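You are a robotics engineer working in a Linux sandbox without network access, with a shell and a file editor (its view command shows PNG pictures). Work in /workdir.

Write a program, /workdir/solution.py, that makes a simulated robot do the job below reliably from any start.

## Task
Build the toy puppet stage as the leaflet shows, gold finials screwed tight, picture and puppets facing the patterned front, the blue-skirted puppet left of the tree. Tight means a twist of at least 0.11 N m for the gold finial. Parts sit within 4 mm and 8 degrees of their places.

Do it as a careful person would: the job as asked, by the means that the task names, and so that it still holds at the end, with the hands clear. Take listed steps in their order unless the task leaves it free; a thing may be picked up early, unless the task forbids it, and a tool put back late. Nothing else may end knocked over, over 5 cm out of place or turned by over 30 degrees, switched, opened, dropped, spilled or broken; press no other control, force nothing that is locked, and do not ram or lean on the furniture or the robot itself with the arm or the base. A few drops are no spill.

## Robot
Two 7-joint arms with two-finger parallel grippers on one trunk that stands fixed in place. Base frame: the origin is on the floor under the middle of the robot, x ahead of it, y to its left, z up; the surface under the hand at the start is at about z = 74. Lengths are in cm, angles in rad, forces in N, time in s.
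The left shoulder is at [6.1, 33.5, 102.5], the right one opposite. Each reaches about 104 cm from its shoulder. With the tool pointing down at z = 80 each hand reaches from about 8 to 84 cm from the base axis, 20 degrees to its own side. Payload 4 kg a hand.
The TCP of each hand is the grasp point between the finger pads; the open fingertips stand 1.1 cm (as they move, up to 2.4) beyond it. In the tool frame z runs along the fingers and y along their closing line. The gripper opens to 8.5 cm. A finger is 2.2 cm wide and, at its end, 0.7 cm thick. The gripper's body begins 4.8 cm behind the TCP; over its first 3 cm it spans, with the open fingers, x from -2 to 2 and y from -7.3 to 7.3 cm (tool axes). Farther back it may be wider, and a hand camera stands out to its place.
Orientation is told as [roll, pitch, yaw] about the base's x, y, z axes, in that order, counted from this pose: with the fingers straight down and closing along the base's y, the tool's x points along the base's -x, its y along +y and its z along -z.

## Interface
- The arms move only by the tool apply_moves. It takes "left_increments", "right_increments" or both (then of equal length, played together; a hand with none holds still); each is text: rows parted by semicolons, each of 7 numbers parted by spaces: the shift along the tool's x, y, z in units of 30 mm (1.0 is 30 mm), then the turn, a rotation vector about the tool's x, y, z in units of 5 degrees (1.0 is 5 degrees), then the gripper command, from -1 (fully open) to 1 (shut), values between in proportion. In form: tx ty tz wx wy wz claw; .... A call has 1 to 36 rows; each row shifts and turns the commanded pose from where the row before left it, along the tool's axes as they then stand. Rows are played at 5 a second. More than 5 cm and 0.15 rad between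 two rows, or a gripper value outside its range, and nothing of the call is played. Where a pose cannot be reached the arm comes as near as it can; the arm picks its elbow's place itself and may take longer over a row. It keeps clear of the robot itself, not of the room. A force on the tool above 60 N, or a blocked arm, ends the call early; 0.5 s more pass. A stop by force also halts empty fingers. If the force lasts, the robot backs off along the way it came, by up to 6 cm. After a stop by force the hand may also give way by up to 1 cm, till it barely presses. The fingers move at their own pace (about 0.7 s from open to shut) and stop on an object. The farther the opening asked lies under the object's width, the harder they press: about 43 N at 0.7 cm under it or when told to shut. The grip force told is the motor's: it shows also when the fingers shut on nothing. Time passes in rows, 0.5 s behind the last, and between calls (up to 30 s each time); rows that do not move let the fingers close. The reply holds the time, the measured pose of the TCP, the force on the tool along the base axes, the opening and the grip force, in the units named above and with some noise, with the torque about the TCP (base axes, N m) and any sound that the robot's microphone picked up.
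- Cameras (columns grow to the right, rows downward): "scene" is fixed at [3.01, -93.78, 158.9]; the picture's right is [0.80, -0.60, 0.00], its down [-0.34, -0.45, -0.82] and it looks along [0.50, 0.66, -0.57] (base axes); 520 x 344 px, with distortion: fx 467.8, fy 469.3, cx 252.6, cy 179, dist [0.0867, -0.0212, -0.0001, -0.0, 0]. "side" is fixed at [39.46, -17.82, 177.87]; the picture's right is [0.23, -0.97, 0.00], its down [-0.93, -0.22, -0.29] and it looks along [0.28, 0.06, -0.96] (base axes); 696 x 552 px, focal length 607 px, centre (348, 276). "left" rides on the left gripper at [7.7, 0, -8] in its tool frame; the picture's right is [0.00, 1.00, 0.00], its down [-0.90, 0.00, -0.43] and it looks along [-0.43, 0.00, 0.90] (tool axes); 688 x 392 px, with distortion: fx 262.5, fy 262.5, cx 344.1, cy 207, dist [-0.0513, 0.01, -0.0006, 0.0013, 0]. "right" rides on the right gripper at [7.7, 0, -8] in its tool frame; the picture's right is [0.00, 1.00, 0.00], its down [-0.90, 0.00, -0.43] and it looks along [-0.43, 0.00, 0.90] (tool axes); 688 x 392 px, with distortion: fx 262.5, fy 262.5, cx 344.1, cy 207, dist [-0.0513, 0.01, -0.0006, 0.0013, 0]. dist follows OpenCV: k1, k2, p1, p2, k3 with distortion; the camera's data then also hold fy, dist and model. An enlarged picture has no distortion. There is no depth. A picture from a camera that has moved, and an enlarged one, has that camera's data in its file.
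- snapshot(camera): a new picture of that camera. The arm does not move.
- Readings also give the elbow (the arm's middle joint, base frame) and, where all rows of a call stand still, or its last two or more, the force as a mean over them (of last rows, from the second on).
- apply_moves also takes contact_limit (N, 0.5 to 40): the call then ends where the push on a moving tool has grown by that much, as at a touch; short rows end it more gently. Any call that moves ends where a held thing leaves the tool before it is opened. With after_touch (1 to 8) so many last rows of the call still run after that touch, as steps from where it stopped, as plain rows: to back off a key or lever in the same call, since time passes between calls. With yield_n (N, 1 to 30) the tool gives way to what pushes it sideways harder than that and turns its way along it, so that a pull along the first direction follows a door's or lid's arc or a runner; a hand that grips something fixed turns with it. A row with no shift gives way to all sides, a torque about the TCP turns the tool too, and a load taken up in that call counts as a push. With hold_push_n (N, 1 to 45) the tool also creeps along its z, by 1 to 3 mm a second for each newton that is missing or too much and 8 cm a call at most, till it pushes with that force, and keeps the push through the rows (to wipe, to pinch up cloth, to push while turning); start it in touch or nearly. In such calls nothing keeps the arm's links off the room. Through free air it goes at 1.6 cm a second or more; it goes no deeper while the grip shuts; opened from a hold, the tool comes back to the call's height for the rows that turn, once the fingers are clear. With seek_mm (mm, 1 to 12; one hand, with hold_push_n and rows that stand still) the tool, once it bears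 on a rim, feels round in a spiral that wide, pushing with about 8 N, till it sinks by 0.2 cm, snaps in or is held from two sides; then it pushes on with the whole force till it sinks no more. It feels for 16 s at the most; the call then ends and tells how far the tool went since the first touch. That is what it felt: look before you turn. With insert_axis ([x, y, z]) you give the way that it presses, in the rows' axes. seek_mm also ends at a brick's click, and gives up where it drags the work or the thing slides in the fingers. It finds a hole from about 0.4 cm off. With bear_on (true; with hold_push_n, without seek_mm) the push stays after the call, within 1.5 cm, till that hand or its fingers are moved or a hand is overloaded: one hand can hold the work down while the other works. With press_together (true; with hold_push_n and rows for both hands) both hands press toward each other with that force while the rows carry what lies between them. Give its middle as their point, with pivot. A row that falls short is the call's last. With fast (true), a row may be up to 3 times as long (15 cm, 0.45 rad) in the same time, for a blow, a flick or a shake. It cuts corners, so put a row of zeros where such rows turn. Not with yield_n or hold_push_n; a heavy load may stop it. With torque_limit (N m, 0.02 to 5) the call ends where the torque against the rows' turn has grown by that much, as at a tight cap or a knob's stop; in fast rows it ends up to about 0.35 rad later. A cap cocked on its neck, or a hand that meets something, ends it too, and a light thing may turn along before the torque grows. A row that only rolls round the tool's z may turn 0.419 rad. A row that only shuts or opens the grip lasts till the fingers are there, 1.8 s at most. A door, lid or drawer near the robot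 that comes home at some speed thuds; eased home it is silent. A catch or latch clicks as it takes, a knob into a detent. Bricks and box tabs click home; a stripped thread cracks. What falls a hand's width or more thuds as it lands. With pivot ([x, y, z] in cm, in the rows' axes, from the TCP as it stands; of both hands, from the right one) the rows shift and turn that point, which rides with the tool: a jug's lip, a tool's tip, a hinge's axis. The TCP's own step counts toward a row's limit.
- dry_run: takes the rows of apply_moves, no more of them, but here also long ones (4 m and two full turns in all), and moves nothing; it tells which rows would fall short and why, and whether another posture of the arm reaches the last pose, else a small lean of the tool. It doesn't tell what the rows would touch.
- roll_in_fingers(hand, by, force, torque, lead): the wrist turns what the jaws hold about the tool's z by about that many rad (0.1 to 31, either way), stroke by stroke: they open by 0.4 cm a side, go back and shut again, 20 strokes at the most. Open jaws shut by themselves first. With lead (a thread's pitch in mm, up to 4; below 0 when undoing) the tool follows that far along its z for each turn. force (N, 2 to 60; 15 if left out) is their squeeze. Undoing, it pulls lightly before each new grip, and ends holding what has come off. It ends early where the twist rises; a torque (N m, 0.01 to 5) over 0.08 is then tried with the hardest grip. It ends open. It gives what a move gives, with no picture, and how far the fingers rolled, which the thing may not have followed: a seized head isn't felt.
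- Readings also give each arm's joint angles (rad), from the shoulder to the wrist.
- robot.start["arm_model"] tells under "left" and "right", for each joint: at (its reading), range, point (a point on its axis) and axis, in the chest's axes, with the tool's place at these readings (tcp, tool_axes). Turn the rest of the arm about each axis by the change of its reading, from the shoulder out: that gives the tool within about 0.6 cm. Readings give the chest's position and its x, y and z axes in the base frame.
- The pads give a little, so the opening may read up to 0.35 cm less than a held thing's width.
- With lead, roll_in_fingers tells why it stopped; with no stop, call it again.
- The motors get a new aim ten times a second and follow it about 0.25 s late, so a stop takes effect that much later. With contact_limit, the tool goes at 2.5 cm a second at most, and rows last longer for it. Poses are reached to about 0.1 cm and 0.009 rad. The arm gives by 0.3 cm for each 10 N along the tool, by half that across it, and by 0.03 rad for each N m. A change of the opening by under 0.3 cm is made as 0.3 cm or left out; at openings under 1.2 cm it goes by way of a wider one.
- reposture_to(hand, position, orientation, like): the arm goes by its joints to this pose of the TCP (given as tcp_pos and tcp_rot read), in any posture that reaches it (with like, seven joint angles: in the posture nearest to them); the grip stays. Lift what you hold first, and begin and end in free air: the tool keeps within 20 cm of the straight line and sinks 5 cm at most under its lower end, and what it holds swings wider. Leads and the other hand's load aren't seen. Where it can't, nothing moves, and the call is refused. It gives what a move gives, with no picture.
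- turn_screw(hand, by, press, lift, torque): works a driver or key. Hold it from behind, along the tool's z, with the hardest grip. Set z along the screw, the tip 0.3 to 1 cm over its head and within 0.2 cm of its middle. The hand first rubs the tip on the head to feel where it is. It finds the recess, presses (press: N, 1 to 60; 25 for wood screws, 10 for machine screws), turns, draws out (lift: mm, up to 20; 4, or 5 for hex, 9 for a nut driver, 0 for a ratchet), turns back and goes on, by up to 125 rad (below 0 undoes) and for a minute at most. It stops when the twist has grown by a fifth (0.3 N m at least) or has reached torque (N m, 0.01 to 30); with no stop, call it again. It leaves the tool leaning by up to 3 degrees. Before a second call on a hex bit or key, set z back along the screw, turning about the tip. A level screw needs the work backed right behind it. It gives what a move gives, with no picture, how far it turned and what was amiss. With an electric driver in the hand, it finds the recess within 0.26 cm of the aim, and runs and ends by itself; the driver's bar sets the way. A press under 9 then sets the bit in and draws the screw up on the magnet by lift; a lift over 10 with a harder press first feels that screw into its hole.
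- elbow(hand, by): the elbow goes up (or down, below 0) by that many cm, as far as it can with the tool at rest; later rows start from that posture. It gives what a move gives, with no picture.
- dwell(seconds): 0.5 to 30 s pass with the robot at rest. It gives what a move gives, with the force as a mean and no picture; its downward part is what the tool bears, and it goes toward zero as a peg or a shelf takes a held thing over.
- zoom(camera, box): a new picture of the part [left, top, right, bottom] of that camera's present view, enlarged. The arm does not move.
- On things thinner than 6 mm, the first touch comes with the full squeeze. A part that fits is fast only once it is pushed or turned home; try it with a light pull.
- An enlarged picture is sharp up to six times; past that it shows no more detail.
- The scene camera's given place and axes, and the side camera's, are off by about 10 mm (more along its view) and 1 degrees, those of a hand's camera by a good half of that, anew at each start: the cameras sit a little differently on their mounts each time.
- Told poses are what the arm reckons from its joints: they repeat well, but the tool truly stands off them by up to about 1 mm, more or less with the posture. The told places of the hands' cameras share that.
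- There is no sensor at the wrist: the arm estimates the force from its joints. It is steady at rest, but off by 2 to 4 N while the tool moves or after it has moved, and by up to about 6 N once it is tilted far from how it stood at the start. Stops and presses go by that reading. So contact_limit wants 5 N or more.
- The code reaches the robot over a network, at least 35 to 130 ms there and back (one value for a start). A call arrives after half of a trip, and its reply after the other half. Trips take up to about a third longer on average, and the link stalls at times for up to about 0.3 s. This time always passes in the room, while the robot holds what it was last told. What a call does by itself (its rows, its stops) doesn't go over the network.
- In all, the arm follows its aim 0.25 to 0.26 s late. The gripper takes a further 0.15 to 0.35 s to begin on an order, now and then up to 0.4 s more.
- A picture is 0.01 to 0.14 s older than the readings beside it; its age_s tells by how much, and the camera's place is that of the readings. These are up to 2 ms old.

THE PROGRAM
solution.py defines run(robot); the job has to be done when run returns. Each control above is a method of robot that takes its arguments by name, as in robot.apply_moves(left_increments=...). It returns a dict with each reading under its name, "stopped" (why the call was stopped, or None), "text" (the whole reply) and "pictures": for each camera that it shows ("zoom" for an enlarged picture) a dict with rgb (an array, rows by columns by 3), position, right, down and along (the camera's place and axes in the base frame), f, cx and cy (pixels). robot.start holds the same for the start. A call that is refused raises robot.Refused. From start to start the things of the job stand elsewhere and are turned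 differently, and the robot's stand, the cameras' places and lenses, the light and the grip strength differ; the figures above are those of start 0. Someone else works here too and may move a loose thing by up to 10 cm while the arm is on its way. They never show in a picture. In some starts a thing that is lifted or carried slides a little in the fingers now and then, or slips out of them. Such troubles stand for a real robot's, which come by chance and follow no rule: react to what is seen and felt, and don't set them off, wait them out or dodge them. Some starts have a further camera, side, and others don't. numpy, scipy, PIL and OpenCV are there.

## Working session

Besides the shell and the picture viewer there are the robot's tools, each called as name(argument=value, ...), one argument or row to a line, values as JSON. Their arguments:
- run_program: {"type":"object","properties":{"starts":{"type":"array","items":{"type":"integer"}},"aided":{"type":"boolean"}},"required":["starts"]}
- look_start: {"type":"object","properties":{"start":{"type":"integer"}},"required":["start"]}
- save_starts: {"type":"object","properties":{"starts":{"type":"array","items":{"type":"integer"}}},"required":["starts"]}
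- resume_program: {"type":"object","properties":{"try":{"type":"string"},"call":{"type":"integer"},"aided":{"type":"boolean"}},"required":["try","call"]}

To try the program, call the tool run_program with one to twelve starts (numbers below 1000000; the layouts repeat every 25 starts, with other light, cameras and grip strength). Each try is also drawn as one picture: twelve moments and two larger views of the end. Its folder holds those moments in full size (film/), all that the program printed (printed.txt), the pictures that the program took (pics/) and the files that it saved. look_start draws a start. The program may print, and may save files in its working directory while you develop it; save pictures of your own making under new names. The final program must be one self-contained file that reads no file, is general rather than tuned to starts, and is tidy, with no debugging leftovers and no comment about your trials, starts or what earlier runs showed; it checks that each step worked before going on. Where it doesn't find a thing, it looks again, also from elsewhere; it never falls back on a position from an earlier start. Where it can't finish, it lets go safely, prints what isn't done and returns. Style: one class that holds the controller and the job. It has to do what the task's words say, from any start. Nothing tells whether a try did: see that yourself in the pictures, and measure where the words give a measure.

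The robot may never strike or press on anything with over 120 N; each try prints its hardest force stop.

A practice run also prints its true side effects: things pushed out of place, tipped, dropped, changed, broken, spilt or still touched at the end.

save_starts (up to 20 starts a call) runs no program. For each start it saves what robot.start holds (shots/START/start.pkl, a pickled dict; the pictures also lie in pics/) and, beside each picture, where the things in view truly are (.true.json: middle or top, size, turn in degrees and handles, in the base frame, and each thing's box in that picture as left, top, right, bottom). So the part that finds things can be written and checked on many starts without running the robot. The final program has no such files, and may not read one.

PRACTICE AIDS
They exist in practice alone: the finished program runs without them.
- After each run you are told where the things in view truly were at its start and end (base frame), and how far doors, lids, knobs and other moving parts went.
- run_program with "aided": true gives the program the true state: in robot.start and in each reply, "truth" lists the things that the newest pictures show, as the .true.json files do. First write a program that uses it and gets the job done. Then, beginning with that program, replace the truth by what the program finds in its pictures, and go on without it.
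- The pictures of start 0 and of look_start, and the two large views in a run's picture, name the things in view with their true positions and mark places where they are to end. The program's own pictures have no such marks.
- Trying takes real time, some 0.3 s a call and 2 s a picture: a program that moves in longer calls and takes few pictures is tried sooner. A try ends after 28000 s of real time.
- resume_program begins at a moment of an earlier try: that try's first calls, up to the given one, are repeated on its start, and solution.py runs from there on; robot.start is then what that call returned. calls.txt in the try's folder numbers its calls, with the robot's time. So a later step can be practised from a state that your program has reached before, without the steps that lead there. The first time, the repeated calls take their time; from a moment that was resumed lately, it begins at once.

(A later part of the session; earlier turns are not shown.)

```bash
cd /workdir/work; cat src/f_job.py
```

```text
# -------------------------------------------------------------------------------- the job

class StageBuilder:
    """Drives both arms and builds the stage. A step that goes wrong raises RuntimeError."""

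    def __init__(self, robot):
        self.robot, self.state = robot, robot.start
        chest = pose(self.state["chest position"], np.transpose(self.state["chest axes"]))
        self.arms = {hand: arm_of(self.state["arm_model"][hand], chest) for hand in HANDS}
        self.jaws = dict.fromkeys(HANDS, WIDEST)
        self.held = dict.fromkeys(HANDS)
        self.mounts = {hand: np.eye(4) for hand in HANDS}
        self.bias = {hand: np.zeros(3) for hand in HANDS}
        self.lenses, self.grey, self.dice = {}, {}, np.random.default_rng(0)
        for hand in HANDS:
            picture = self.state["pictures"][hand]
            mount = inv(self.tool(hand)) @ camera_of(picture)
            self.bias[hand] = picture["position"] - place(self.tool(hand), CAMERA_AT)
            self.lenses[hand] = Record(
                mount=pose(CAMERA_AT, mount[:3, :3]), f=picture["f"], cx=picture["cx"],
                cy=picture["cy"], size=np.array(picture["rgb"].shape[1::-1], float))
        self.table = TABLE_Z
        self.room = [self.keep_out(block((30, 150), 150, (0, TABLE_Z + 21)), np.eye(4))]
        self.parts = {name: Record(name=name, kind=kind, seat=seat, supports=supports)
                      for name, kind, seat, supports in STEPS}
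        for name in ("leaflet", *PACKINGS):
            self.parts[name] = Record(name=name, kind=name, seat=np.eye(4), supports=())
        for part in self.parts.values():
            vars(part).update(form=SHAPES[part.kind], use=HANDLING.get(part.kind), pose=None,
                              base=None, done=False, fallen=False, fit=0.0, seen=0.0, haunts=[],
                              last=np.zeros(3), tried=np.empty((0, 4, 4)),
                              packings=[dict(packing) for packing in PACKINGS.get(part.name, ())])

    @staticmethod
    def keep_out(corners, frame):
        return Record(form=shape([piece("black", corners)], 1), pose=frame)

    # ------------------------------------------------------------------------ what is where

    def tool(self, hand):
        rotation = Rotation.from_euler("xyz", self.state[hand + "_tcp_rot"]).as_matrix()
        return pose(self.state[hand + "_tcp_pos"] + self.bias[hand], rotation @ TOOL_DOWN)

    def joints(self, hand):
        return np.array(self.state[hand + "_joint angles"])

    def camera(self, hand):
        return self.tool(hand) @ self.lenses[hand].mount @ self.mounts[hand]

    def known(self, without=None):
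        return [part for part in self.parts.values()
                if part.pose is not None and part is not without]

    def holding(self, part):
        return next((hand for hand in HANDS if self.held[hand] is part), None)

    def group(self, base):
        """A board and the parts that stand in it."""
        return [part for part in self.known() if base.name in (part.name, part.base)]

    def load_balls(self, hand):
        """The hand and what it holds, as balls in the tool frame."""
        opening, part = self.state[hand + "_opening"], self.held[hand]
        balls = [hand_balls(width) for width in {opening, max(opening, self.jaws[hand])}]
        if part:
            balls.append(np.insert(place(part.in_hand, part.form.skin), 3, 0.1, axis=1))
        return np.vstack(balls)

    def bulk(self, hand):
        """A whole arm with its load, as a few large balls in the base frame."""
        balls = self.load_balls(hand)
        _, spread = np.unique((balls[:, :3] / 4).round(), axis=0, return_index=True)
        balls = np.vstack([balls[balls[:, 3] >= 2], balls[spread] * (1, 1, 1, 0) + (0, 0, 0, 2.5)])
        return np.vstack([carried(balls, self.tool(hand))[0],
                          link_balls(self.arms[hand], self.joints(hand))])

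    def robot_balls(self, hand):
        balls = carried(hand_balls(self.state[hand + "_opening"]), self.tool(hand))[0]
        return np.vstack([balls, link_balls(self.arms[hand], self.joints(hand))])

    # ------------------------------------------------------------------------------- moving

    def call(self, control, **arguments):
        self.state = reply = {**self.state, **getattr(self.robot, control)(**arguments)}
        for hand, part in self.held.items():
            if part:
                part.pose = self.tool(hand) @ part.in_hand
            if part and reply[hand + "_opening"] < 0.5 * part.grip.width:
                self.held[hand] = None
                self.forget(part)
                raise RuntimeError(f"the {part.name} slipped out of the fingers")
        return reply

    def play(self, hand, poses, **limits):
        """Takes a hand through poses, one a row. Tells whether nothing stopped it."""
        claw = np.clip(1 - 2 * self.jaws[hand] / WIDEST, -1, 1)
        if poses:
            poses = line(self.tool(hand), poses[0], 4.9, 0.145) + poses[1:]
        steps = [inv(here) @ there for here, there in zip([self.tool(hand), *poses], poses)]
        rows = [" ".join(f"{value:.5f}" for value in (*step[:3, 3] / 3,
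                                                      *np.degrees(turn_of(step)) / 5, claw))
                for step in steps + [np.eye(4)]]
        for first in range(0, len(rows), 36):
            increments = {hand + "_increments": ";".join(rows[first:first + 36])}
            if self.call("apply_moves", **increments, **limits)["stopped"]:
                return False
        return True

    def set_jaws(self, hand, opening):
        self.jaws[hand] = opening
        self.play(hand, [])

    def slide(self, hand, goal, step=0.6):
        self.play(hand, line(self.tool(hand), goal, step, step / 12))

    def feel(self, hand, goal, step=0.4):
        """Goes straight and gently toward a pose. Tells whether it got there without a touch."""
        for _ in range(8):
            before = self.tool(hand)
            if self.play(hand, line(before, goal, step, step / 12), contact_limit=TOUCH):
                return True
            if apart(before, self.tool(hand))[0] < 0.25 + step:
                break
        return False

    def settle(self, hand, goal, point, tolerance=0.025):
        """Nudges the tool until a point that rides with it stands where `goal` puts it."""
        local = place(inv(goal), point)
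        for attempt in range(7):
            tool = self.tool(hand)
            error = point - place(tool, local)
            askew = apart(tool, goal)[1] > 0.009 + tolerance / 10 and attempt < 2
            if not askew and norm(error * (1, 1, 0.3)) < tolerance + 0.008 * attempt:
                return
            self.slide(hand, goal if askew else shifted(tool, error), 0.3)

    def ways(self, hand, goal):
        """Paths to a pose, quickest first: more or less raised and drawn back, and turning
        either the short way or as the joints would."""
        arm, start, joints = self.arms[hand], self.tool(hand), self.joints(hand)

        def laid(turning, vias):
            across = [pose(at, frame[:3, :3])
                      for at, frame in zip(np.linspace(*vias, len(turning)), turning)]
            path = line(start, across[0]) + across + line(across[-1], goal)
            return np.array([start, *(within_reach(arm, tool) for tool in path[:-1]), goal])

        ends = postures(arm, goal)
        ends = ends[np.argsort(norm(ends - joints, axis=1) + 2 * strain(arm, ends))]
        corners, turnings = np.array([start[:3, 3], goal[:3, 3]]), [[start, *line(start, goal)]]
        for end in [*ends[:1], *ends[np.abs(ends - ends[:1])[:, 4:].max(1) > 2.5][:1]]:
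            end = follow(arm, end, [goal] * 2)
            if end is not None:
                count = int(max(norm(end[-1] - joints) / 0.07, apart(start, goal)[0] / 1.5)) + 2
                turnings.append([forward(arm, q)[0] for q in np.linspace(joints, end[-1], count)])
        options = []
        for turning in turnings:
            trail = follow(arm, joints, laid(turning, corners))
            if trail is None:
                continue
            angle = apart(np.array(turning[1:]), np.array(turning[:-1]))[1].sum()
            for up, back in itertools.product((0, 4, 9, 15, 23, 32), (0, 7, 15, 26)):
                vias = np.c_[np.minimum(corners[:, 0], max(corners[:, 0].max() - back, 36)),
                             corners[:, 1], np.maximum(corners[:, 2], corners[:, 2].min() + up)]
                length = norm(vias - corners, axis=1).sum() + norm(vias[1] - vias[0])
                cost = (length + 18 * angle) / 22 + 2 * strain(arm, trail[-1])
                if all(abs(cost - option[0]) > 0.02 for option in options):
                    options.append((cost, turning, vias))
            if strain(arm, trail[-1]) < 1:
                break
        for cost, turning, vias in by_cost(options):
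            yield cost, laid(turning, vias)

    def route(self, hand, goal, then=(), alone=False, margin=2.0):
        """A clear way to a pose from which the arm can go on through `then`, or None."""
        arm, load, other = self.arms[hand], self.load_balls(hand), self.bulk(OTHER[hand])
        obstacles, setbacks = self.known(self.held[hand]) + self.room, 0
        for cost, path in self.ways(hand, goal):
            balls = carried(load, path)
            gaps = clearance(balls, obstacles)
            if not alone:
                gaps = np.minimum(gaps, ball_gap(balls[:, ::3], other) - 2)
            if gaps[-1] < 0 or setbacks > 4:
                return None
            lengths, angles = apart(path[:-1], path[1:])
            gone = np.r_[0, np.cumsum(lengths + 12 * angles)]
            needed = np.minimum(gaps[0] + gone / 8, gaps[-1] + (gone[-1] - gone) / 8)
            if (gaps < np.minimum(margin, needed - 0.3)).any():
                continue
            setbacks += 1
            trail = follow(arm, self.joints(hand), [*path, *then])
            if trail is None or strain(arm, trail).max() > strain(arm, trail[0]) + 6:
                continue
            links = np.array([link_balls(arm, joints) for joints in [*trail[::3], trail[-1]]])
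            link_gaps = ball_gap(links, other)
            if clearance(links, obstacles).min() > margin and (
                    alone or link_gaps.min() > min(3, link_gaps[0] - 0.5)):
                hand_gaps = ball_gap(carried(load[::3], [*path, *then]), other)
                apartness = min(link_gaps.min(), hand_gaps.min())
                return Record(cost=cost + 0.4 * max(12 - apartness, 0), apartness=apartness,
                              poses=paced(path, gaps, 2.5 if self.held[hand] else 4.5),
                              strain=strain(arm, trail[-1]))
        return None

    def best_route(self, hand, goals, alone=False, **conditions):
        """The cheapest route to one of several (cost, pose) goals."""
        arm, start, other = self.arms[hand], self.tool(hand), self.bulk(OTHER[hand])
        least = [cost + np.dot(apart(start, goal), (1, 18)) / 22 for cost, goal in goals]
        best, tried = None, 0
        for k in np.argsort(least):
            if best and (least[k] > best.cost or tried > 7) or tried > 30:
                break
            cost, goal = goals[k]
            end = easiest(arm, goal)
            if end is None or best and least[k] + 2 * strain(arm, end) > best.cost:
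                continue
            if alone or ball_gap(link_balls(arm, end), other) > 4:
                route, tried = self.route(hand, goal, alone=alone, **conditions), tried + 1
                if route and (not best or route.cost + cost < best.cost):
                    best, route.cost = route, route.cost + cost
        return best

    def ease(self, hand):
        """Raises an elbow that has drifted out to one side."""
        arm, joints = self.arms[hand], self.joints(hand)
        options = postures(arm, self.tool(hand))
        options = np.vstack([joints, options[np.abs(options - joints).max(1) < 1.8]])
        best = options[strain(arm, options).argmin()]
        rise = forward(arm, best)[1][3, 2] - forward(arm, joints)[1][3, 2]
        if strain(arm, best) < strain(arm, joints) - 0.3 and rise > 1:
            self.call("elbow", hand=hand, by=float(rise))

    def travel(self, hand, goals, then=(), right_of_way=True, needed=True):
        """Takes a hand to one of several goals; with the right of way, the other makes room."""
        for margin, afresh in ((2.0, False), (1.2, False), (0.6, True), (0.6, False)):
            if afresh and not needed:
                return False
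            if afresh:
                self.unwind(hand, goals)
            self.ease(hand)
            route = right_of_way and self.best_route(hand, goals, True, then=then, margin=margin)
            if route and route.apartness < 6:
                route = self.park(OTHER[hand])
            route = route or self.best_route(hand, goals, then=then, margin=margin)
            if route and (margin < 1 or route.strain < 4) and self.drive(hand, route):
                return True
        raise RuntimeError(f"the {hand} hand has no clear way")

    def drive(self, hand, route):
        """Follows a route. Tells whether the arm came to its end."""
        if not self.play(hand, route.poses):
            raise RuntimeError(f"the {hand} hand was held up on its way")
        return np.dot(apart(self.tool(hand), route.poses[-1]), (1, 15)) < 1.5

    def park(self, hand):
        """Takes a hand up and out to its own side."""
        arm = self.arms[hand]
        wrist = arm.shoulder + (48, 12 * SIDE[hand], 34)
        goals = [(6 * tilt, pose(wrist, turn(yaw * Z) @ turn(tilt * X) @ turn(roll * Z) @ TOOL_DOWN)
                  @ pose(arm.hand * Z))
                 for tilt, yaw, roll in np.vstack([grid([0], [0], spaced(3, 0.5)),
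                                                   grid([0.7, 1.4], spaced(3, 1), spaced(3, 1))])]
        for margin in (2.0, 1.2, 0.6):
            self.ease(hand)
            route = self.best_route(hand, goals, margin=margin)
            if route and self.drive(hand, route):
                return
        raise RuntimeError(f"the {hand} hand has no clear way back")

    def unwind(self, hand, goals):
        """Parks a hand and there turns the joints into a fresh posture that suits its goal."""
        arm = self.arms[hand]
        ends = (easiest(arm, goal) for _, goal in by_cost(goals))
        joints = next((end for end in ends if end is not None), None)
        if joints is None:
            raise RuntimeError(f"the {hand} hand cannot reach that far")
        self.park(hand)
        joints[:4] = easiest(arm, pose(arm.shoulder + (48, 0, 1), TOOL_DOWN))[:4] * (0, 1, 0, 1)
        start, obstacles = self.joints(hand), self.known(self.held[hand]) + self.room
        shares = np.linspace(0, 1, int(np.abs((joints - start) * (*[4] * 6, 1)).max()) + 2)[1:]
        for inward, rearing in grid((0, 0.25, 0.5), (0, 0.3, 0.6)):
< truncated lines 282-905 >
...= self.tool(hand), self.known()
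        pad, closing = tool @ pose(Z), tool[:3, 1]
        best = trial(part, part.pose, (pad, PINCHED), views, parts, (0.6, 0.3))
        for swing, shift in ((0.3, 2.4), (1.0, 3.6)):
            frames = [about(pad[:3, 3], angle * closing) @ part.pose for angle in spaced(swing, 0.1)]
            shifts = grid(spaced(shift, 0.3), [0], spaced(shift, 0.3)) @ tool[:3, :3].T
            slid = trial(part, match(part.form, views, frames, shifts, closing)[1], (pad, PINCHED),
                         views, parts, (0.6, 0.3))
            if slid.score > best.score + 0.15:
                best, part.pose = slid, slid.pose
            if best.fit > 0.45:
                return

    def measure(self, hand, part, tip=None):
        """Measures a held part against what it goes into; afresh and closely at a given tip."""
        wholes, details = self.sightings(hand, part, tip)
        tool, afresh = self.tool(hand), tip is not None
        if afresh:
            askew = turn_of(inv(tool) @ part.pose @ part.grip.pose) * (1, 0, 1)
            square = about(place(part.pose, part.form.middle), -tool[:3, :3] @ askew) @ part.pose
            for axle in part.use.axles:
                square = facing_as(square @ axle, part.pose @ axle) @ inv(axle)
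            part.pose = square
        self.follow_slide(hand, part, wholes)
        freedoms = self.stage_freedoms(part, afresh)
        fit(self.held_freedoms(hand, part, 1 if afresh else 0.3) + freedoms, wholes + details,
            self.known(), (0.6, 0.3, 0.12) if afresh else (0.3, 0.12))
        part.in_hand = inv(tool) @ part.pose
        if part.fit < 0.25:
            raise RuntimeError(f"the {part.name} could not be made out in the fingers")
        if borne_out(freedoms[0][0]) < 0.3:
            raise RuntimeError("the stage is not where it was")

    def sunk(self, part):
        """How far each tip stands under its mouth; far below zero if it is beside it."""
        offsets = self.mouths(part) - place(part.pose, part.use.tips)
        return np.where(norm(offsets[:, :2], axis=1) < 0.8, offsets[:, 2], -np.inf)

    def poise(self, hand, part, k, offset):
        """Holds one tip of a part just over its mouth. Of two, that on the hand's side leads."""
        tips, goal = part.use.tips, self.entry(part, part.spin)
        if len(tips) == 2:
            goal = goal @ pose(rotation=turn(-SIDE[hand] * LEAD / np.ptp(tips[:, 1]) * X))
        point = self.mouths(part)[k] + offset
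        goal = shifted(goal, point - place(goal, tips[k])) @ inv(part.in_hand)
        rise = (point - place(part.pose, tips[k]))[2]
        if rise > 0.15:
            self.slide(hand, within_reach(self.arms[hand], shifted(self.tool(hand), rise * Z)), 0.3)
        if apart(self.tool(hand), goal)[0] > 1.5:
            hover = self.parts["floor"].pose[:3, :3] @ part.use.hover
            self.slide(hand, shifted(goal, hover - offset), 0.5)
            self.feel(hand, goal)
        return goal, point

    def enter(self, hand, part):
        """Brings each tip of a held part into its mouth, one after the other."""
        tips = range(len(part.use.tips))[::SIDE[hand]]
        self.measure(hand, part, tips[0])
        seated = shifted(self.entry(part, part.spin), (part.use.short - part.use.depth) * Z)
        balls = carried(hand_balls(part.grip.width), seated @ inv(part.in_hand))
        if clearance(balls, self.known(part)) < -0.3:
            part.passing = True
            raise RuntimeError(f"the {part.name} has slid, and the hand has no room to put it in")
        for k in tips:
            for offset in TRIAL_OFFSETS:
                if self.sunk(part)[k] > 0.25:
                    break
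                self.slide(hand, self.poise(hand, part, k, 0.4 * Z)[0], 0.3)
                self.measure(hand, part, k)
                offset = self.parts["floor"].pose[:3, :3] @ offset
                self.settle(hand, *self.poise(hand, part, k, 0.3 * Z + offset))
                self.feel(hand, shifted(self.tool(hand), -0.8 * Z), 0.12)
                self.measure(hand, part)
            if self.sunk(part)[k] < 0.25:
                raise RuntimeError(f"the {part.name} would not go in")

    def lower(self, hand, part):
        """Levels a part that has entered and lowers it home."""
        home = part.use.depth - part.use.short
        for _ in range(3):
            entry = self.entry(part, part.spin)
            sunk = entry[2, 3] - part.pose[2, 3]
            for depth in np.r_[np.arange(sunk + 0.3, home - 1, 4.0), max(home - 0.4, sunk)]:
                self.feel(hand, shifted(entry, -depth * Z) @ inv(part.in_hand), 0.35)
            self.feel(hand, shifted(self.tool(hand), -0.6 * Z), 0.12)
            self.measure(hand, part)
            if self.sunk(part).min() > home - 0.25:
                return
        raise RuntimeError(f"the {part.name} would not go home")

    def way_out(self, hand, depth):
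        """The path on which open fingers leave their work, leant away from what they would brush."""
        tool, options = self.tool(hand), []
        for lean in grid(spaced(0.2, 0.1), spaced(0.2, 0.1), [0]):
            start = within_reach(self.arms[hand], tool @ pose(rotation=turn(lean)))
            far, near = self.approach(hand, start, depth)
            path = line(tool, start, 0.3, 0.04) + line(start, near, 0.8) + line(near, far)
            balls = carried(self.load_balls(hand), path)
            gaps = np.minimum(clearance(balls, self.known() + self.room),
                              ball_gap(balls, self.robot_balls(OTHER[hand])))
            options.append(((np.maximum(0.6 - gaps, 0) ** 2).sum() + 2 * norm(lean), path))
        return by_cost(options)[0][1]

    def release(self, hand, grip):
        self.held[hand] = None
        self.set_jaws(hand, grip.width + 2 * min(grip.gap, SMALL_GAP))
        self.play(hand, self.way_out(hand, grip.depth))

    def check(self, hand, part, short=0.0):
        """Makes sure that a part which has been let go sits in its place, or `short` above it."""
        floor = self.parts["floor"]
        for tip in (None, 0):
            wholes, details = self.sightings(hand, part, tip)
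            freedoms = self.stage_freedoms(part, tip is not None)
            fit([([part], part.pose, LOOSE), *freedoms], wholes + details, self.known())
            seat = floor.pose @ part.seat
            if part.use.twins > 2:
                part.pose = facing_as(part.pose, seat)
            if (part.fit > 0.25 and apart(part.pose, seat)[1] < 0.12
                    and self.sunk(part).min() > part.use.depth - short - 0.25):
                part.base, floor.packings[0][part.name] = "floor", shifted(part.seat, short * Z)
                return
        raise RuntimeError(f"the {part.name} does not sit in its place")

    # ----------------------------------------------------------------------------- screwing

    def choose_stroke(self, part, frame):
        """The hand, grip and longest run of stances in which a finial can be turned clockwise."""
        others, options = self.known(part) + self.room, []
        for count in (31, 21, 16, 11, 6):
            for hand, grip, first in itertools.product(HANDS, part.use.grips, np.arange(12) * 0.26):
                stances = np.array([pose(angle * PITCH / (2 * np.pi) * Z, turn((first + angle) * Z))
                                    for angle in -STROKE_STEP * np.arange(count)])
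                arm, tools = self.arms[hand], frame @ stances @ grip.pose
                if norm(wrist_of(arm, tools), axis=1).max() > arm.reach - 1:
                    continue
                joints = easiest(arm, tools[count // 2])
                trails = [] if joints is None else [
                    follow(arm, joints, half) for half in (tools[count // 2::-1], tools[count // 2:])]
                if trails and all(trail is not None for trail in trails):
                    options.append((strain(arm, np.vstack(trails)).max() + grip.cost / 2,
                                    hand, grip, stances))
            for cost, hand, grip, stances in by_cost(options):
                balls = carried(hand_balls(grip.width + 2 * grip.gap), frame @ stances @ grip.pose)
                if cost < 4 and clearance(balls, others).min() > 0.15:
                    return hand, grip, stances
            options.clear()
        raise RuntimeError(f"neither hand can turn the {part.name}")

    def stroke(self, hand, part, squeeze, tools):
        """Grips a finial, turns it through some poses, lets go and turns back."""
        width = part.use.grips[0].width
        self.settle(hand, tools[0], part.pose[:3, 3], 0.07)
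        self.set_jaws(hand, width - squeeze)
        if self.state[hand + "_opening"] < width - 0.25:
            raise RuntimeError(f"the {part.name} is not between the fingers")
        self.play(hand, tools[1:])
        self.set_jaws(hand, width + 1.0)
        self.play(hand, tools[apart(np.array(tools), self.tool(hand))[1].argmin()::-1])

    def flutes(self, hand, part):
        """Measures a finial between the open fingers. Gives the ripple of its flutes."""
        view = self.photo(hand, self.corners(part))
        fit([([part], part.pose, CENTRING)], [view], self.known())
        if part.fit < 0.3:
            raise RuntimeError(f"the {part.name} is not between the fingers")
        return fluting(view, part)

    def screw(self, part):
        """Turns a finial down its thread in a light grip, in short strokes toward the end, until its
        flutes no longer follow the fingers. A little turn in a firm grip then adds to that twist."""
        floor, period = self.parts["floor"], 2 * np.pi / FLUTES
        hand, grip, stances = self.choose_stroke(part, upright(floor.pose @ part.seat))
        part.pose = facing_as(part.pose, floor.pose @ part.seat)
        self.reach_for(hand, part, grip, stances[0], part.pose @ stances @ grip.pose)
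        part.pose = upright(part.pose)
        ripple, slips = self.flutes(hand, part), 0
        for _ in range(int(1.3 * THREAD / (SHORT_STROKE * STROKE_STEP))):
            shortest = SHORT_STROKE - (slips > 0 and part.turned > THREAD + 0.55)
            steps = int(np.clip((THREAD - part.turned) / STROKE_STEP, shortest, len(stances) - 1))
            angle = steps * STROKE_STEP
            self.stroke(hand, part, FIRM if slips else LIGHT,
                        list(part.pose @ stances[:steps + 1] @ grip.pose))
            part.turned += angle
            part.pose = shifted(part.pose, -angle * PITCH / (2 * np.pi) * Z * (part.turned < THREAD))
            floor.packings[0][part.name] = shifted(
                part.seat, max(1 - part.turned / THREAD, 0) * part.use.short * Z)
            before, ripple = ripple, self.flutes(hand, part)
            lag = (angle - np.angle(np.vdot(before, ripple)) / FLUTES + 0.1) % period - 0.1
            part.turned -= lag
            if slips and (lag < 0.2 or slips > 1):
                self.release(hand, grip)
                return self.check(hand, part)
            if lag > 0.2:
                slips += part.turned > THREAD
                part.turned = max(part.turned, THREAD + 0.1)
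        raise RuntimeError(f"the {part.name} does not get tight")

    # ------------------------------------------------------------------------------ the job

    def install(self, part):
        self.need(self.parts["floor"], part)
        if part.base != "floor":
            hand, places = self.holding(part) or self.pick(part), self.place_stances(part)
            while part.passing:
                hand = self.hand_over(hand, part)
            part.spin = (self.cheapest(hand, part, part.grip, places)[1] or places[0]).spin
            self.travel(hand, [(0, self.hover(part, part.spin) @ inv(part.in_hand))])
            self.enter(hand, part)
            self.lower(hand, part)
            self.release(hand, part.grip)
            self.check(hand, part, part.use.short)
            part.turned = 0.0
        if part.kind == "finial":
            self.screw(part)
        part.done = True

    def inspect(self):
        """Looks at the finished stage once more, and closely at any part that seems amiss."""
        floor = self.parts["floor"]
        self.need(floor)
        views = self.overlook()
        self.tidy(floor)
        self.confirm(floor, views)
        self.need(floor)
        for part in self.group(floor):
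            if part is not floor and borne_out([part]) < 0.35:
                part.done = False
                self.check("left", part)
                part.done = True

    def retreat(self, hand):
        """Draws a hand back from its work: an empty one along its fingers, a full one upward."""
        arm, part, tool = self.arms[hand], self.held[hand], self.tool(hand)
        if part:
            self.slide(hand, within_reach(arm, shifted(tool, self.lift_of(part))))
            self.park(hand)
        elif self.jaws[hand] < WIDEST:
            self.set_jaws(hand, max(self.jaws[hand], self.state[hand + "_opening"] + SMALL_GAP))
            self.play(hand, self.way_out(hand, 3))

    def recover(self):
        """Clears the hands, looks over the table and searches for whatever has moved."""
        for hand in HANDS:
            self.retreat(hand)
        views = self.overlook()
        for part in self.known():
            if not part.base and part.pose is not None and not self.holding(part):
                self.confirm(part, views)
        self.find([part for part in self.missing() if not part.use], self.search)
        self.find([part for part in self.missing() if part.use], self.rummage)

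    def persist(self, step, *arguments):
        """Tries a step until it works. Tells whether it did."""
        for attempt in range(ATTEMPTS):
            try:
                if attempt:
                    self.recover()
                step(*arguments)
                return True
            except (RuntimeError, self.robot.Refused) as trouble:
                print(trouble)
        return False

    def withdraw(self, hand):
        """Puts back what a hand still holds, and takes the hand away."""
        part = self.held[hand]
        self.retreat(hand)
        if part:
            goal = part.haunts[0] @ inv(part.in_hand)
            self.travel(hand, [(0, shifted(goal, 3.5 * Z))])
            self.feel(hand, shifted(goal, -0.5 * Z), 0.2)
            self.release(hand, part.grip)
        self.park(hand)

    def build(self):
        parts = [self.parts[name] for name, *_ in STEPS]
        if self.persist(self.survey) and all(self.persist(self.install, part) for part in parts):
            self.persist(self.inspect)
        for hand in sorted(HANDS, key=lambda hand: self.held[hand] is not None):
            self.persist(self.withdraw, hand)
        undone = [part.name for part in parts if not part.done]
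        print("Not done: " + ", ".join(undone) if undone else "The stage is built.")


def run(robot):
    StageBuilder(robot).build()
```

```bash
cd /workdir/work; sed -n 280,600p src/f_job.py
```

```text
        shares = np.linspace(0, 1, int(np.abs((joints - start) * (*[4] * 6, 1)).max()) + 2)[1:]
        for inward, rearing in grid((0, 0.25, 0.5), (0, 0.3, 0.6)):
            detour = (inward * SIDE[hand], rearing, 0, 0, 0, 0, 0)
            trail = start + np.outer(shares, joints - start) - np.outer(np.sin(np.pi * shares), detour)
            balls = carried(self.load_balls(hand), [forward(arm, posture)[0] for posture in trail])
            if min(*clearance(balls, obstacles), *ball_gap(balls, self.bulk(OTHER[hand]))) > 3:
                return self.reposture(hand, trail)

    def reposture(self, hand, trail):
        """Takes an arm through postures by its joints, leaving out any that it cannot reach."""
        for posture in trail:
            tool = forward(self.arms[hand], posture)[0]
            angles = Rotation.from_matrix(tool[:3, :3] @ TOOL_DOWN).as_euler("xyz")
            with contextlib.suppress(self.robot.Refused):
                self.call("reposture_to", hand=hand, position=tool[:3, 3].tolist(),
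                          orientation=angles.tolist(), like=posture.tolist())

    # ------------------------------------------------------------------------------ looking

    def photo(self, hand, points=None):
        """An enlarged picture of some points, or of all that a hand's camera sees."""
        lens = self.lenses[hand]
        half = middle = lens.size / 2
        if points is not None:
            view = Record(pose=self.camera(hand), **vars(lens))
            spots = np.clip(np.transpose(project(view, points)[:2]), 0, lens.size)
            half = half * np.clip((np.ptp(spots, axis=0) / lens.size).max() * 1.15 + 0.04, 1 / 6, 1)
            middle = np.clip((spots.min(0) + spots.max(0)) / 2, half, lens.size - half)
        box = np.r_[middle - half, middle + half].tolist()
        picture = self.call("zoom", camera=hand, box=box)["pictures"]["zoom"]
        view = Record(hand=hand, pose=camera_of(picture) @ self.mounts[hand], f=picture["f"],
                      cx=picture["cx"], cy=picture["cy"], maps=None)
        view.cover = robot_cover(view, np.vstack([self.robot_balls(side) for side in HANDS]),
                                 picture["rgb"].shape[:2])
        if hand not in self.grey:
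            self.grey[hand] = table_grey(view, picture["rgb"])
        view.image = np.float32(picture["rgb"] / self.grey[hand])
        return view

    def visible(self, eye, marks, balls):
        """How much a camera would see of a tip or of its mouth, whichever is less."""
        clear = ball_depth(eye, unit(marks - eye), balls) > norm(marks - eye, axis=1)
        clear &= ~blocked(eye, marks, self.known(), 1.3)
        return min(clear[:-6].mean(), clear[-6:].mean())

    def aimed(self, hand, eye, target, roll):
        """The tool pose that has a target in the clear part of the camera's view."""
        ahead = unit(target - eye)
        right = unit(np.cross(Z, ahead))
        rotation = np.c_[right, np.cross(ahead, right), ahead] @ turn(roll * Z) @ turn(-0.17 * X)
        return pose(eye, rotation) @ inv(self.lenses[hand].mount)

    def watch(self, hand, marks, earlier, needed):
        """Takes a hand to where it sees some marks, across the earlier lines of sight."""
        arm, target = self.arms[hand], marks.mean(0)
        self.jaws[hand] = WIDEST
        balls, goals = self.robot_balls(OTHER[hand]), []
        beside = wrist_of(arm, self.tool(OTHER[hand]))[1]
        for azimuth, rise, span in grid(np.arange(24) * np.pi / 12, (0.25, 0.5, 0.75), (30, 40, 52)):
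            sight = turn(azimuth * Z) @ (np.cos(rise), 0, np.sin(rise))
            eye = target + span * sight
            if norm(eye - arm.shoulder) > arm.reach + 15 or any(sight @ old > 0.93 for old in earlier):
                continue
            tools = np.array([self.aimed(hand, eye, target, roll) for roll in spaced(2.8, 0.7)])
            wrists = wrist_of(arm, tools)
            spans, aside = norm(wrists, axis=1), (wrists[:, 1] - beside) * SIDE[hand]
            tools = tools[(spans > 34) & (spans < arm.reach - 2) & (aside > 10) & (wrists[:, 0] > 8)]
            seen = len(tools) and self.visible(eye, marks, balls)
            if seen > 0.3:
                cost = (10 * doubt([*earlier, sight]) * bool(earlier) + 25 * (1 - seen) + span / 6
                        + 4 * abs(rise - 0.5))
                goals += [(cost, tool) for tool in tools]
        if goals:
            balls = carried(hand_balls(WIDEST)[::3], [tool for _, tool in goals])
            gaps = np.minimum(clearance(balls, self.known() + self.room),
                              ball_gap(balls, self.bulk(OTHER[hand])) - 4)
            goals = [goal for goal, gap in zip(goals, gaps) if gap > 3]
        return bool(goals) and self.travel(hand, goals, right_of_way=False, needed=needed)

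    def overlook(self, shift=(0, 0, 0)):
        """Wide pictures from above the table's front edge, one with each free hand."""
        hands = [hand for hand in HANDS if not self.held[hand]]
        for hand in hands:
            self.jaws[hand] = WIDEST
            eye = np.add((38, 15 if hand == "left" else -35, self.table + 46), shift)
            self.travel(hand, [(8 * abs(roll), self.aimed(hand, eye, eye + (28, 0, -46), roll))
                               for roll in spaced(0.6, 0.15)], needed=not any(shift))
        return [self.photo(hand) for hand in hands]

    def corners(self, part):
        return place(part.pose, part.form.corners)

    def guesses(self, part, frames, views, reach):
        """Fitted copies of a resting part, each searched for round a pose; the best first."""
        form, found = part.form, []
        shifts = grid(*[spaced(reach, form.grain)] * 2, [0])
        for frame in frames:
            turned = [about(place(frame, form.middle), share * form.yaw_step * Z) @ frame
                      for share in spaced(1, 0.5)]
            frame = match(form, views, turned, shifts, Z)[1]
            found.append(trial(part, frame, (pose(place(frame, form.middle)), SLIDING), views,
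                               self.known(), (1.2, 0.6)))
        return sorted(found, key=lambda guess: -guess.score)

    def confirm(self, base, views):
        """Measures a thing, with all that stands in it, in closer pictures than some wide ones.
        Forgets it if it is not there."""
        group = self.group(base)
        corners = np.vstack([self.corners(item) for item in group])
        views = [self.photo(view.hand, corners) for view in views]
        fit([(group, pose(place(base.pose, base.form.middle)), SLIDING)], views, self.known(),
            (1.0, 0.45, 0.2))
        if borne_out(group) < 0.4:
            self.forget(base)
        elif len(base.packings) > 1:
            self.arrange(base, views, 1, 0)

    def free_places(self, part, levels):
        """Where a thing may rest: on the bare table or, higher up, close to something else."""
        places = grid(np.arange(40, 96), np.arange(-70, 44), self.table + levels)
        gaps = clearance(np.insert(places + Z, 3, 0, axis=1)[:, None], self.known())
        borne = (places[:, 2] == self.table) | (gaps < 2.5 + part.form.radius / 8)
        return places[(gaps > 0.8) & borne]

    def vacant(self, guess):
        """Whether a part's body, as against its tenon or pin, has room in a pose."""
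        form = guess.form
        body = np.vstack([form.middle + share * (form.skin - form.middle)
                          for share in np.arange(0, 0.9, 0.15)])
        body = place(guess.pose, body[body[:, 2] > min(0, form.middle[2] - 0.1)]) + 0.7 * Z
        return min(clearance(np.insert(body, 3, 0.1, axis=1), self.known()) + 0.5,
                   body[:, 2].min() - self.table - 0.4) > 0

    def search(self, part, views):
        """Looks for a thing that stands on the table."""
        places = self.free_places(part, LEVELS[:1])
        frames = likely_places(part.form, views, np.eye(3), places, 4 + 0.3 * part.form.radius)
        for guess in self.guesses(part, frames, views, 1.5 + 0.12 * part.form.radius):
            if part.pose is None and guess.score > 1.1 and self.vacant(guess):
                part.pose = guess.pose
                if part.packings:
                    self.arrange(part, views, 4, 3)
                self.confirm(part, views)

    def rummage(self, part, views):
        """Looks for a part that may have fallen, in any turn, and first near where it was lost."""
        def odds(points):
            return -np.clip(norm((points - part.last)[..., :2], axis=-1), 8, 28) / 60

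        places, tried = self.free_places(part, LEVELS), []
        views = [masked(view, self.known()) for view in views]
        frames = [frame for rest in FALLEN[part.kind].rests
                  for frame in likely_places(part.form, views, rest, places, 4, odds(places))]
        guesses = [(place(guess.pose, part.form.middle), guess)
                   for guess in self.guesses(part, frames + part.haunts, views, 1.5)]
        for middle, guess in sorted(guesses, key=lambda entry: -entry[1].score - 2 * odds(entry[0])):
            if (part.pose is None and guess.score > 0.5 and len(tried) < 3 and self.vacant(guess)
                    and all(norm(middle - place_tried) > 4 for place_tried in tried)):
                tried.append(middle)
                self.examine(part, guess.pose)

    def close_views(self, part, frame):
        """Pictures of a place where a part may lie, from above and from two sides. Since it may
        be elsewhere, the hands stay as high over the whole table as that part could reach."""
        form, middle, sights = part.form, place(frame, part.form.middle), []
        round_it = middle + block(form.radius + 1, form.radius + 1, 2)
        hands = sorted((hand for hand in HANDS if not self.held[hand]),
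                       key=lambda hand: norm(self.arms[hand].shoulder - middle))
        views = [self.photo(hand, round_it) for hand in hands]
        marks = middle + (place(frame, form.skin) - middle) * 0.7
        height = max(np.ptp(form.corners @ rest[2]) for rest in FALLEN[part.kind].rests)
        self.room.append(self.keep_out(block((42, 100), 70, (0, height)), pose(self.table * Z)))
        try:
            for hand in hands[:1] * 2 + hands[1:]:
                if doubt(sights) > CROSSED and self.watch(hand, marks, sights, False):
                    views.append(self.photo(hand, round_it))
                    sights.append(unit(self.camera(hand)[:3, 3] - middle))
        finally:
            self.room.pop()
        return views

    def examine(self, part, frame):
        """Decides whether a fallen part lies near a pose, and which way up and round."""
        def fitted(start, spreads, reaches=(0.6, 0.3, 0.15)):
            guess = trial(part, start, (pose(place(start, form.middle)), spreads), views, others,
                          reaches)
            guess.vacant = self.vacant(guess)
            handicap = 0.02 * (spreads is LEANING) + 0.3 * (not guess.vacant)
            guess.merit = (guess.fit - 0.45 - handicap) * guess.seen
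            return guess

        form, others, middle = part.form, self.known(), place(frame, part.form.middle)
        boards = [item for item in others if item.name in PACKINGS]
        views = [masked(view, boards) for view in self.close_views(part, frame)]
        places = middle * (1, 1, 0) + grid(spaced(2.5, 0.5), spaced(2.5, 0.5), self.table + LEVELS)
        found = []
        for start in likely_turns(form, views, FALLEN[part.kind].rests, places) + [frame]:
            found += [fitted(start, LYING), fitted(home_in(form, views, start), LEANING)]
        for step in self.dice.normal(size=(80, 6)) * (self.dice.random((80, 6)) < 0.5):
            found.sort(key=lambda guess: -guess.merit)
            jolt = pose(form.middle) @ nudge(step * np.repeat([0.12 * form.radius, 0.15], 3))
            found.append(fitted(found[0].pose @ jolt @ pose(-form.middle), LEANING,
                                (0.1 * form.radius + 0.3, 0.6, 0.3, 0.15)))
        best = max(found, key=lambda guess: guess.merit)
        if best.fit > 0.5 and best.score > 0.8 and best.vacant:
            part.pose, part.fallen = best.pose, True

    def forget(self, part):
        for item in self.group(part):
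            item.last, item.pose, item.base = place(item.pose, item.form.middle), None, None

    def missing(self):
        """The things whose places are not known, but for those that stand in a board."""
        packed = [name for board in PACKINGS for name in self.parts[board].packings[0]]
        return [part for part in self.parts.values() if part.pose is None and part.name not in packed]

    def find(self, parts, method):
        """Searches for things, large ones first, from further lookouts if need be."""
        for shift in LOOKOUTS:
            parts = [part for part in parts if part.pose is None]
            views = self.overlook(shift) if parts else []
            for part in sorted(parts, key=lambda part: -part.form.radius):
                method(part, views)

    @staticmethod
    def need(*parts):
        if any(part.pose is None for part in parts):
            raise RuntimeError("not found: " + ", ".join(p.name for p in parts if p.pose is None))

    def arrange(self, board, views, quarters, reach):
        """Decides which way round a board lies, just where, and what stands where in it."""
        shifts, options = grid(spaced(reach, 0.33), spaced(reach, 0.33), [0]), []

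        def heat(part, frame, level=None):
            looks = [template(part.form, frame, view, level) for view in views]
            return agreement(views, looks, copies(frame, shifts))

        for quarter in range(quarters):
            frame = board.pose @ pose(rotation=turn(quarter * np.pi / 2 * Z))
            own = heat(board, frame) + 0.02 * frame[0, 0]
            for packing in board.packings:
                total = own + sum(heat(self.parts[name], frame @ socket, frame[2, 3])
                                  for name, socket in packing.items())
                options.append((total.max(), shifted(frame, shifts[total.argmax()]), packing))
        _, board.pose, best = max(options, key=lambda option: option[0])
        board.packings.sort(key=lambda packing: packing is not best)
        self.tidy(board)

    def tidy(self, board):
        """Takes a board to lie level, with all its parts straight in it. Gives that group."""
        board.pose = upright(board.pose)
        board.pose[2, 3] = self.table + BOARD_HEIGHT[board.name]
        for name, socket in board.packings[0].items():
            self.parts[name].pose, self.parts[name].base = board.pose @ socket, board.name
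        return self.group(board)

    def calibrate(self, floor):
        """Measures how the cameras sit on the hands, from pictures of the floor."""
        views = [self.photo(hand, self.corners(floor)) for hand in HANDS]
        for hand, side in SIDE.items():
            for offset, roll in (((-14, 12 * side, 36), -1.2 * side),
                                 ((-18, 0, 36), np.pi), ((-28, 16 * side, 34), 1.4 * side)):
                eye = floor.pose[:3, 3] + offset
                self.travel(hand, [(8 * abs(more), self.aimed(hand, eye, floor.pose[:3, 3],
                                                              roll + more))
                                   for more in spaced(0.6, 0.3)])
                views.append(self.photo(hand, self.corners(floor)))
            self.park(hand)
        for reaches in ((1.6, 1.0, 0.5), (0.4, 0.2)):
            fit([([floor], floor.pose, (1, 1, 0.1, 0.001, 0.001, 0.06))], views, [floor], reaches,
                self.mounts)
        if floor.fit < 0.4:
            raise RuntimeError("the cameras could not be measured against the floor")

    def survey(self):
        floor, finials = self.parts["floor"], [self.parts[name] for name in FINIALS]
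        self.find([floor], self.search)
        self.need(floor)
        self.calibrate(floor)
        self.table = floor.pose[2, 3] - BOARD_HEIGHT["floor"]
        self.find(self.missing(), self.search)
        self.need(*(part for part in self.parts.values() if part.name != "leaflet"))
        for part, frame in zip(finials, sorted((item.pose for item in finials),
                                               key=lambda frame: -frame[1, 3])):
            part.pose = frame
        foot = pose((*floor.pose[:2, 3], self.table), turn(np.arctan(np.tan(heading(floor.pose))) * Z))
        self.room = [self.keep_out(corners, foot) for corners in (TABLE, *ROOM)]

    # ------------------------------------------------------------------------------ picking

    def mouths(self, part):
        """Where a part's tips go in, by the measured poses of what takes them."""
        supports = [self.parts[name] for name in part.supports]
        return np.array([place(item.pose @ inv(item.seat) @ part.seat, mouth)
                         for item, mouth in zip(supports, part.use.mouths)])

    def entry(self, part, spin):
        """The pose in which a part's tips just meet their mouths."""
        mouths, tips = self.mouths(part), part.use.tips
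        yaw = heading(self.parts["floor"].pose @ part.seat) + spin
        if len(tips) == 2:
            yaw = np.arctan2(*(mouths[0] - mouths[1])[:2] * (-1, 1))
        return pose(mouths.mean(0), turn(yaw * Z)) @ pose(-tips.mean(0))

    def hover(self, part, spin):
        return shifted(self.entry(part, spin), self.parts["floor"].pose[:3, :3] @ part.use.hover)

    def lift_of(self, part):
        """How far a part has to rise to come clear of the others."""
        rises = np.arange(1.5, 20, 0.5)
        skin = np.insert(place(part.pose, part.form.skin), 3, 0, axis=1)
        gaps = clearance(skin + rises[:, None, None] * (0, 0, 1, 0), self.known(part))
        return rises[np.argmax(gaps > 0.9)] * Z

    def approach(self, hand, tool, depth):
        """The poses before a grip: where the hand looks first, and just short of the part."""
        arm = self.arms[hand]
        *farther, near = (leant_back(arm, tool @ pose(-(depth + more) * Z)) for more in (6, 3, 1))
        return next((far for far in farther if len(postures(arm, far))), near), near

    def stance_cost(self, hand, part, grip, stance):
```

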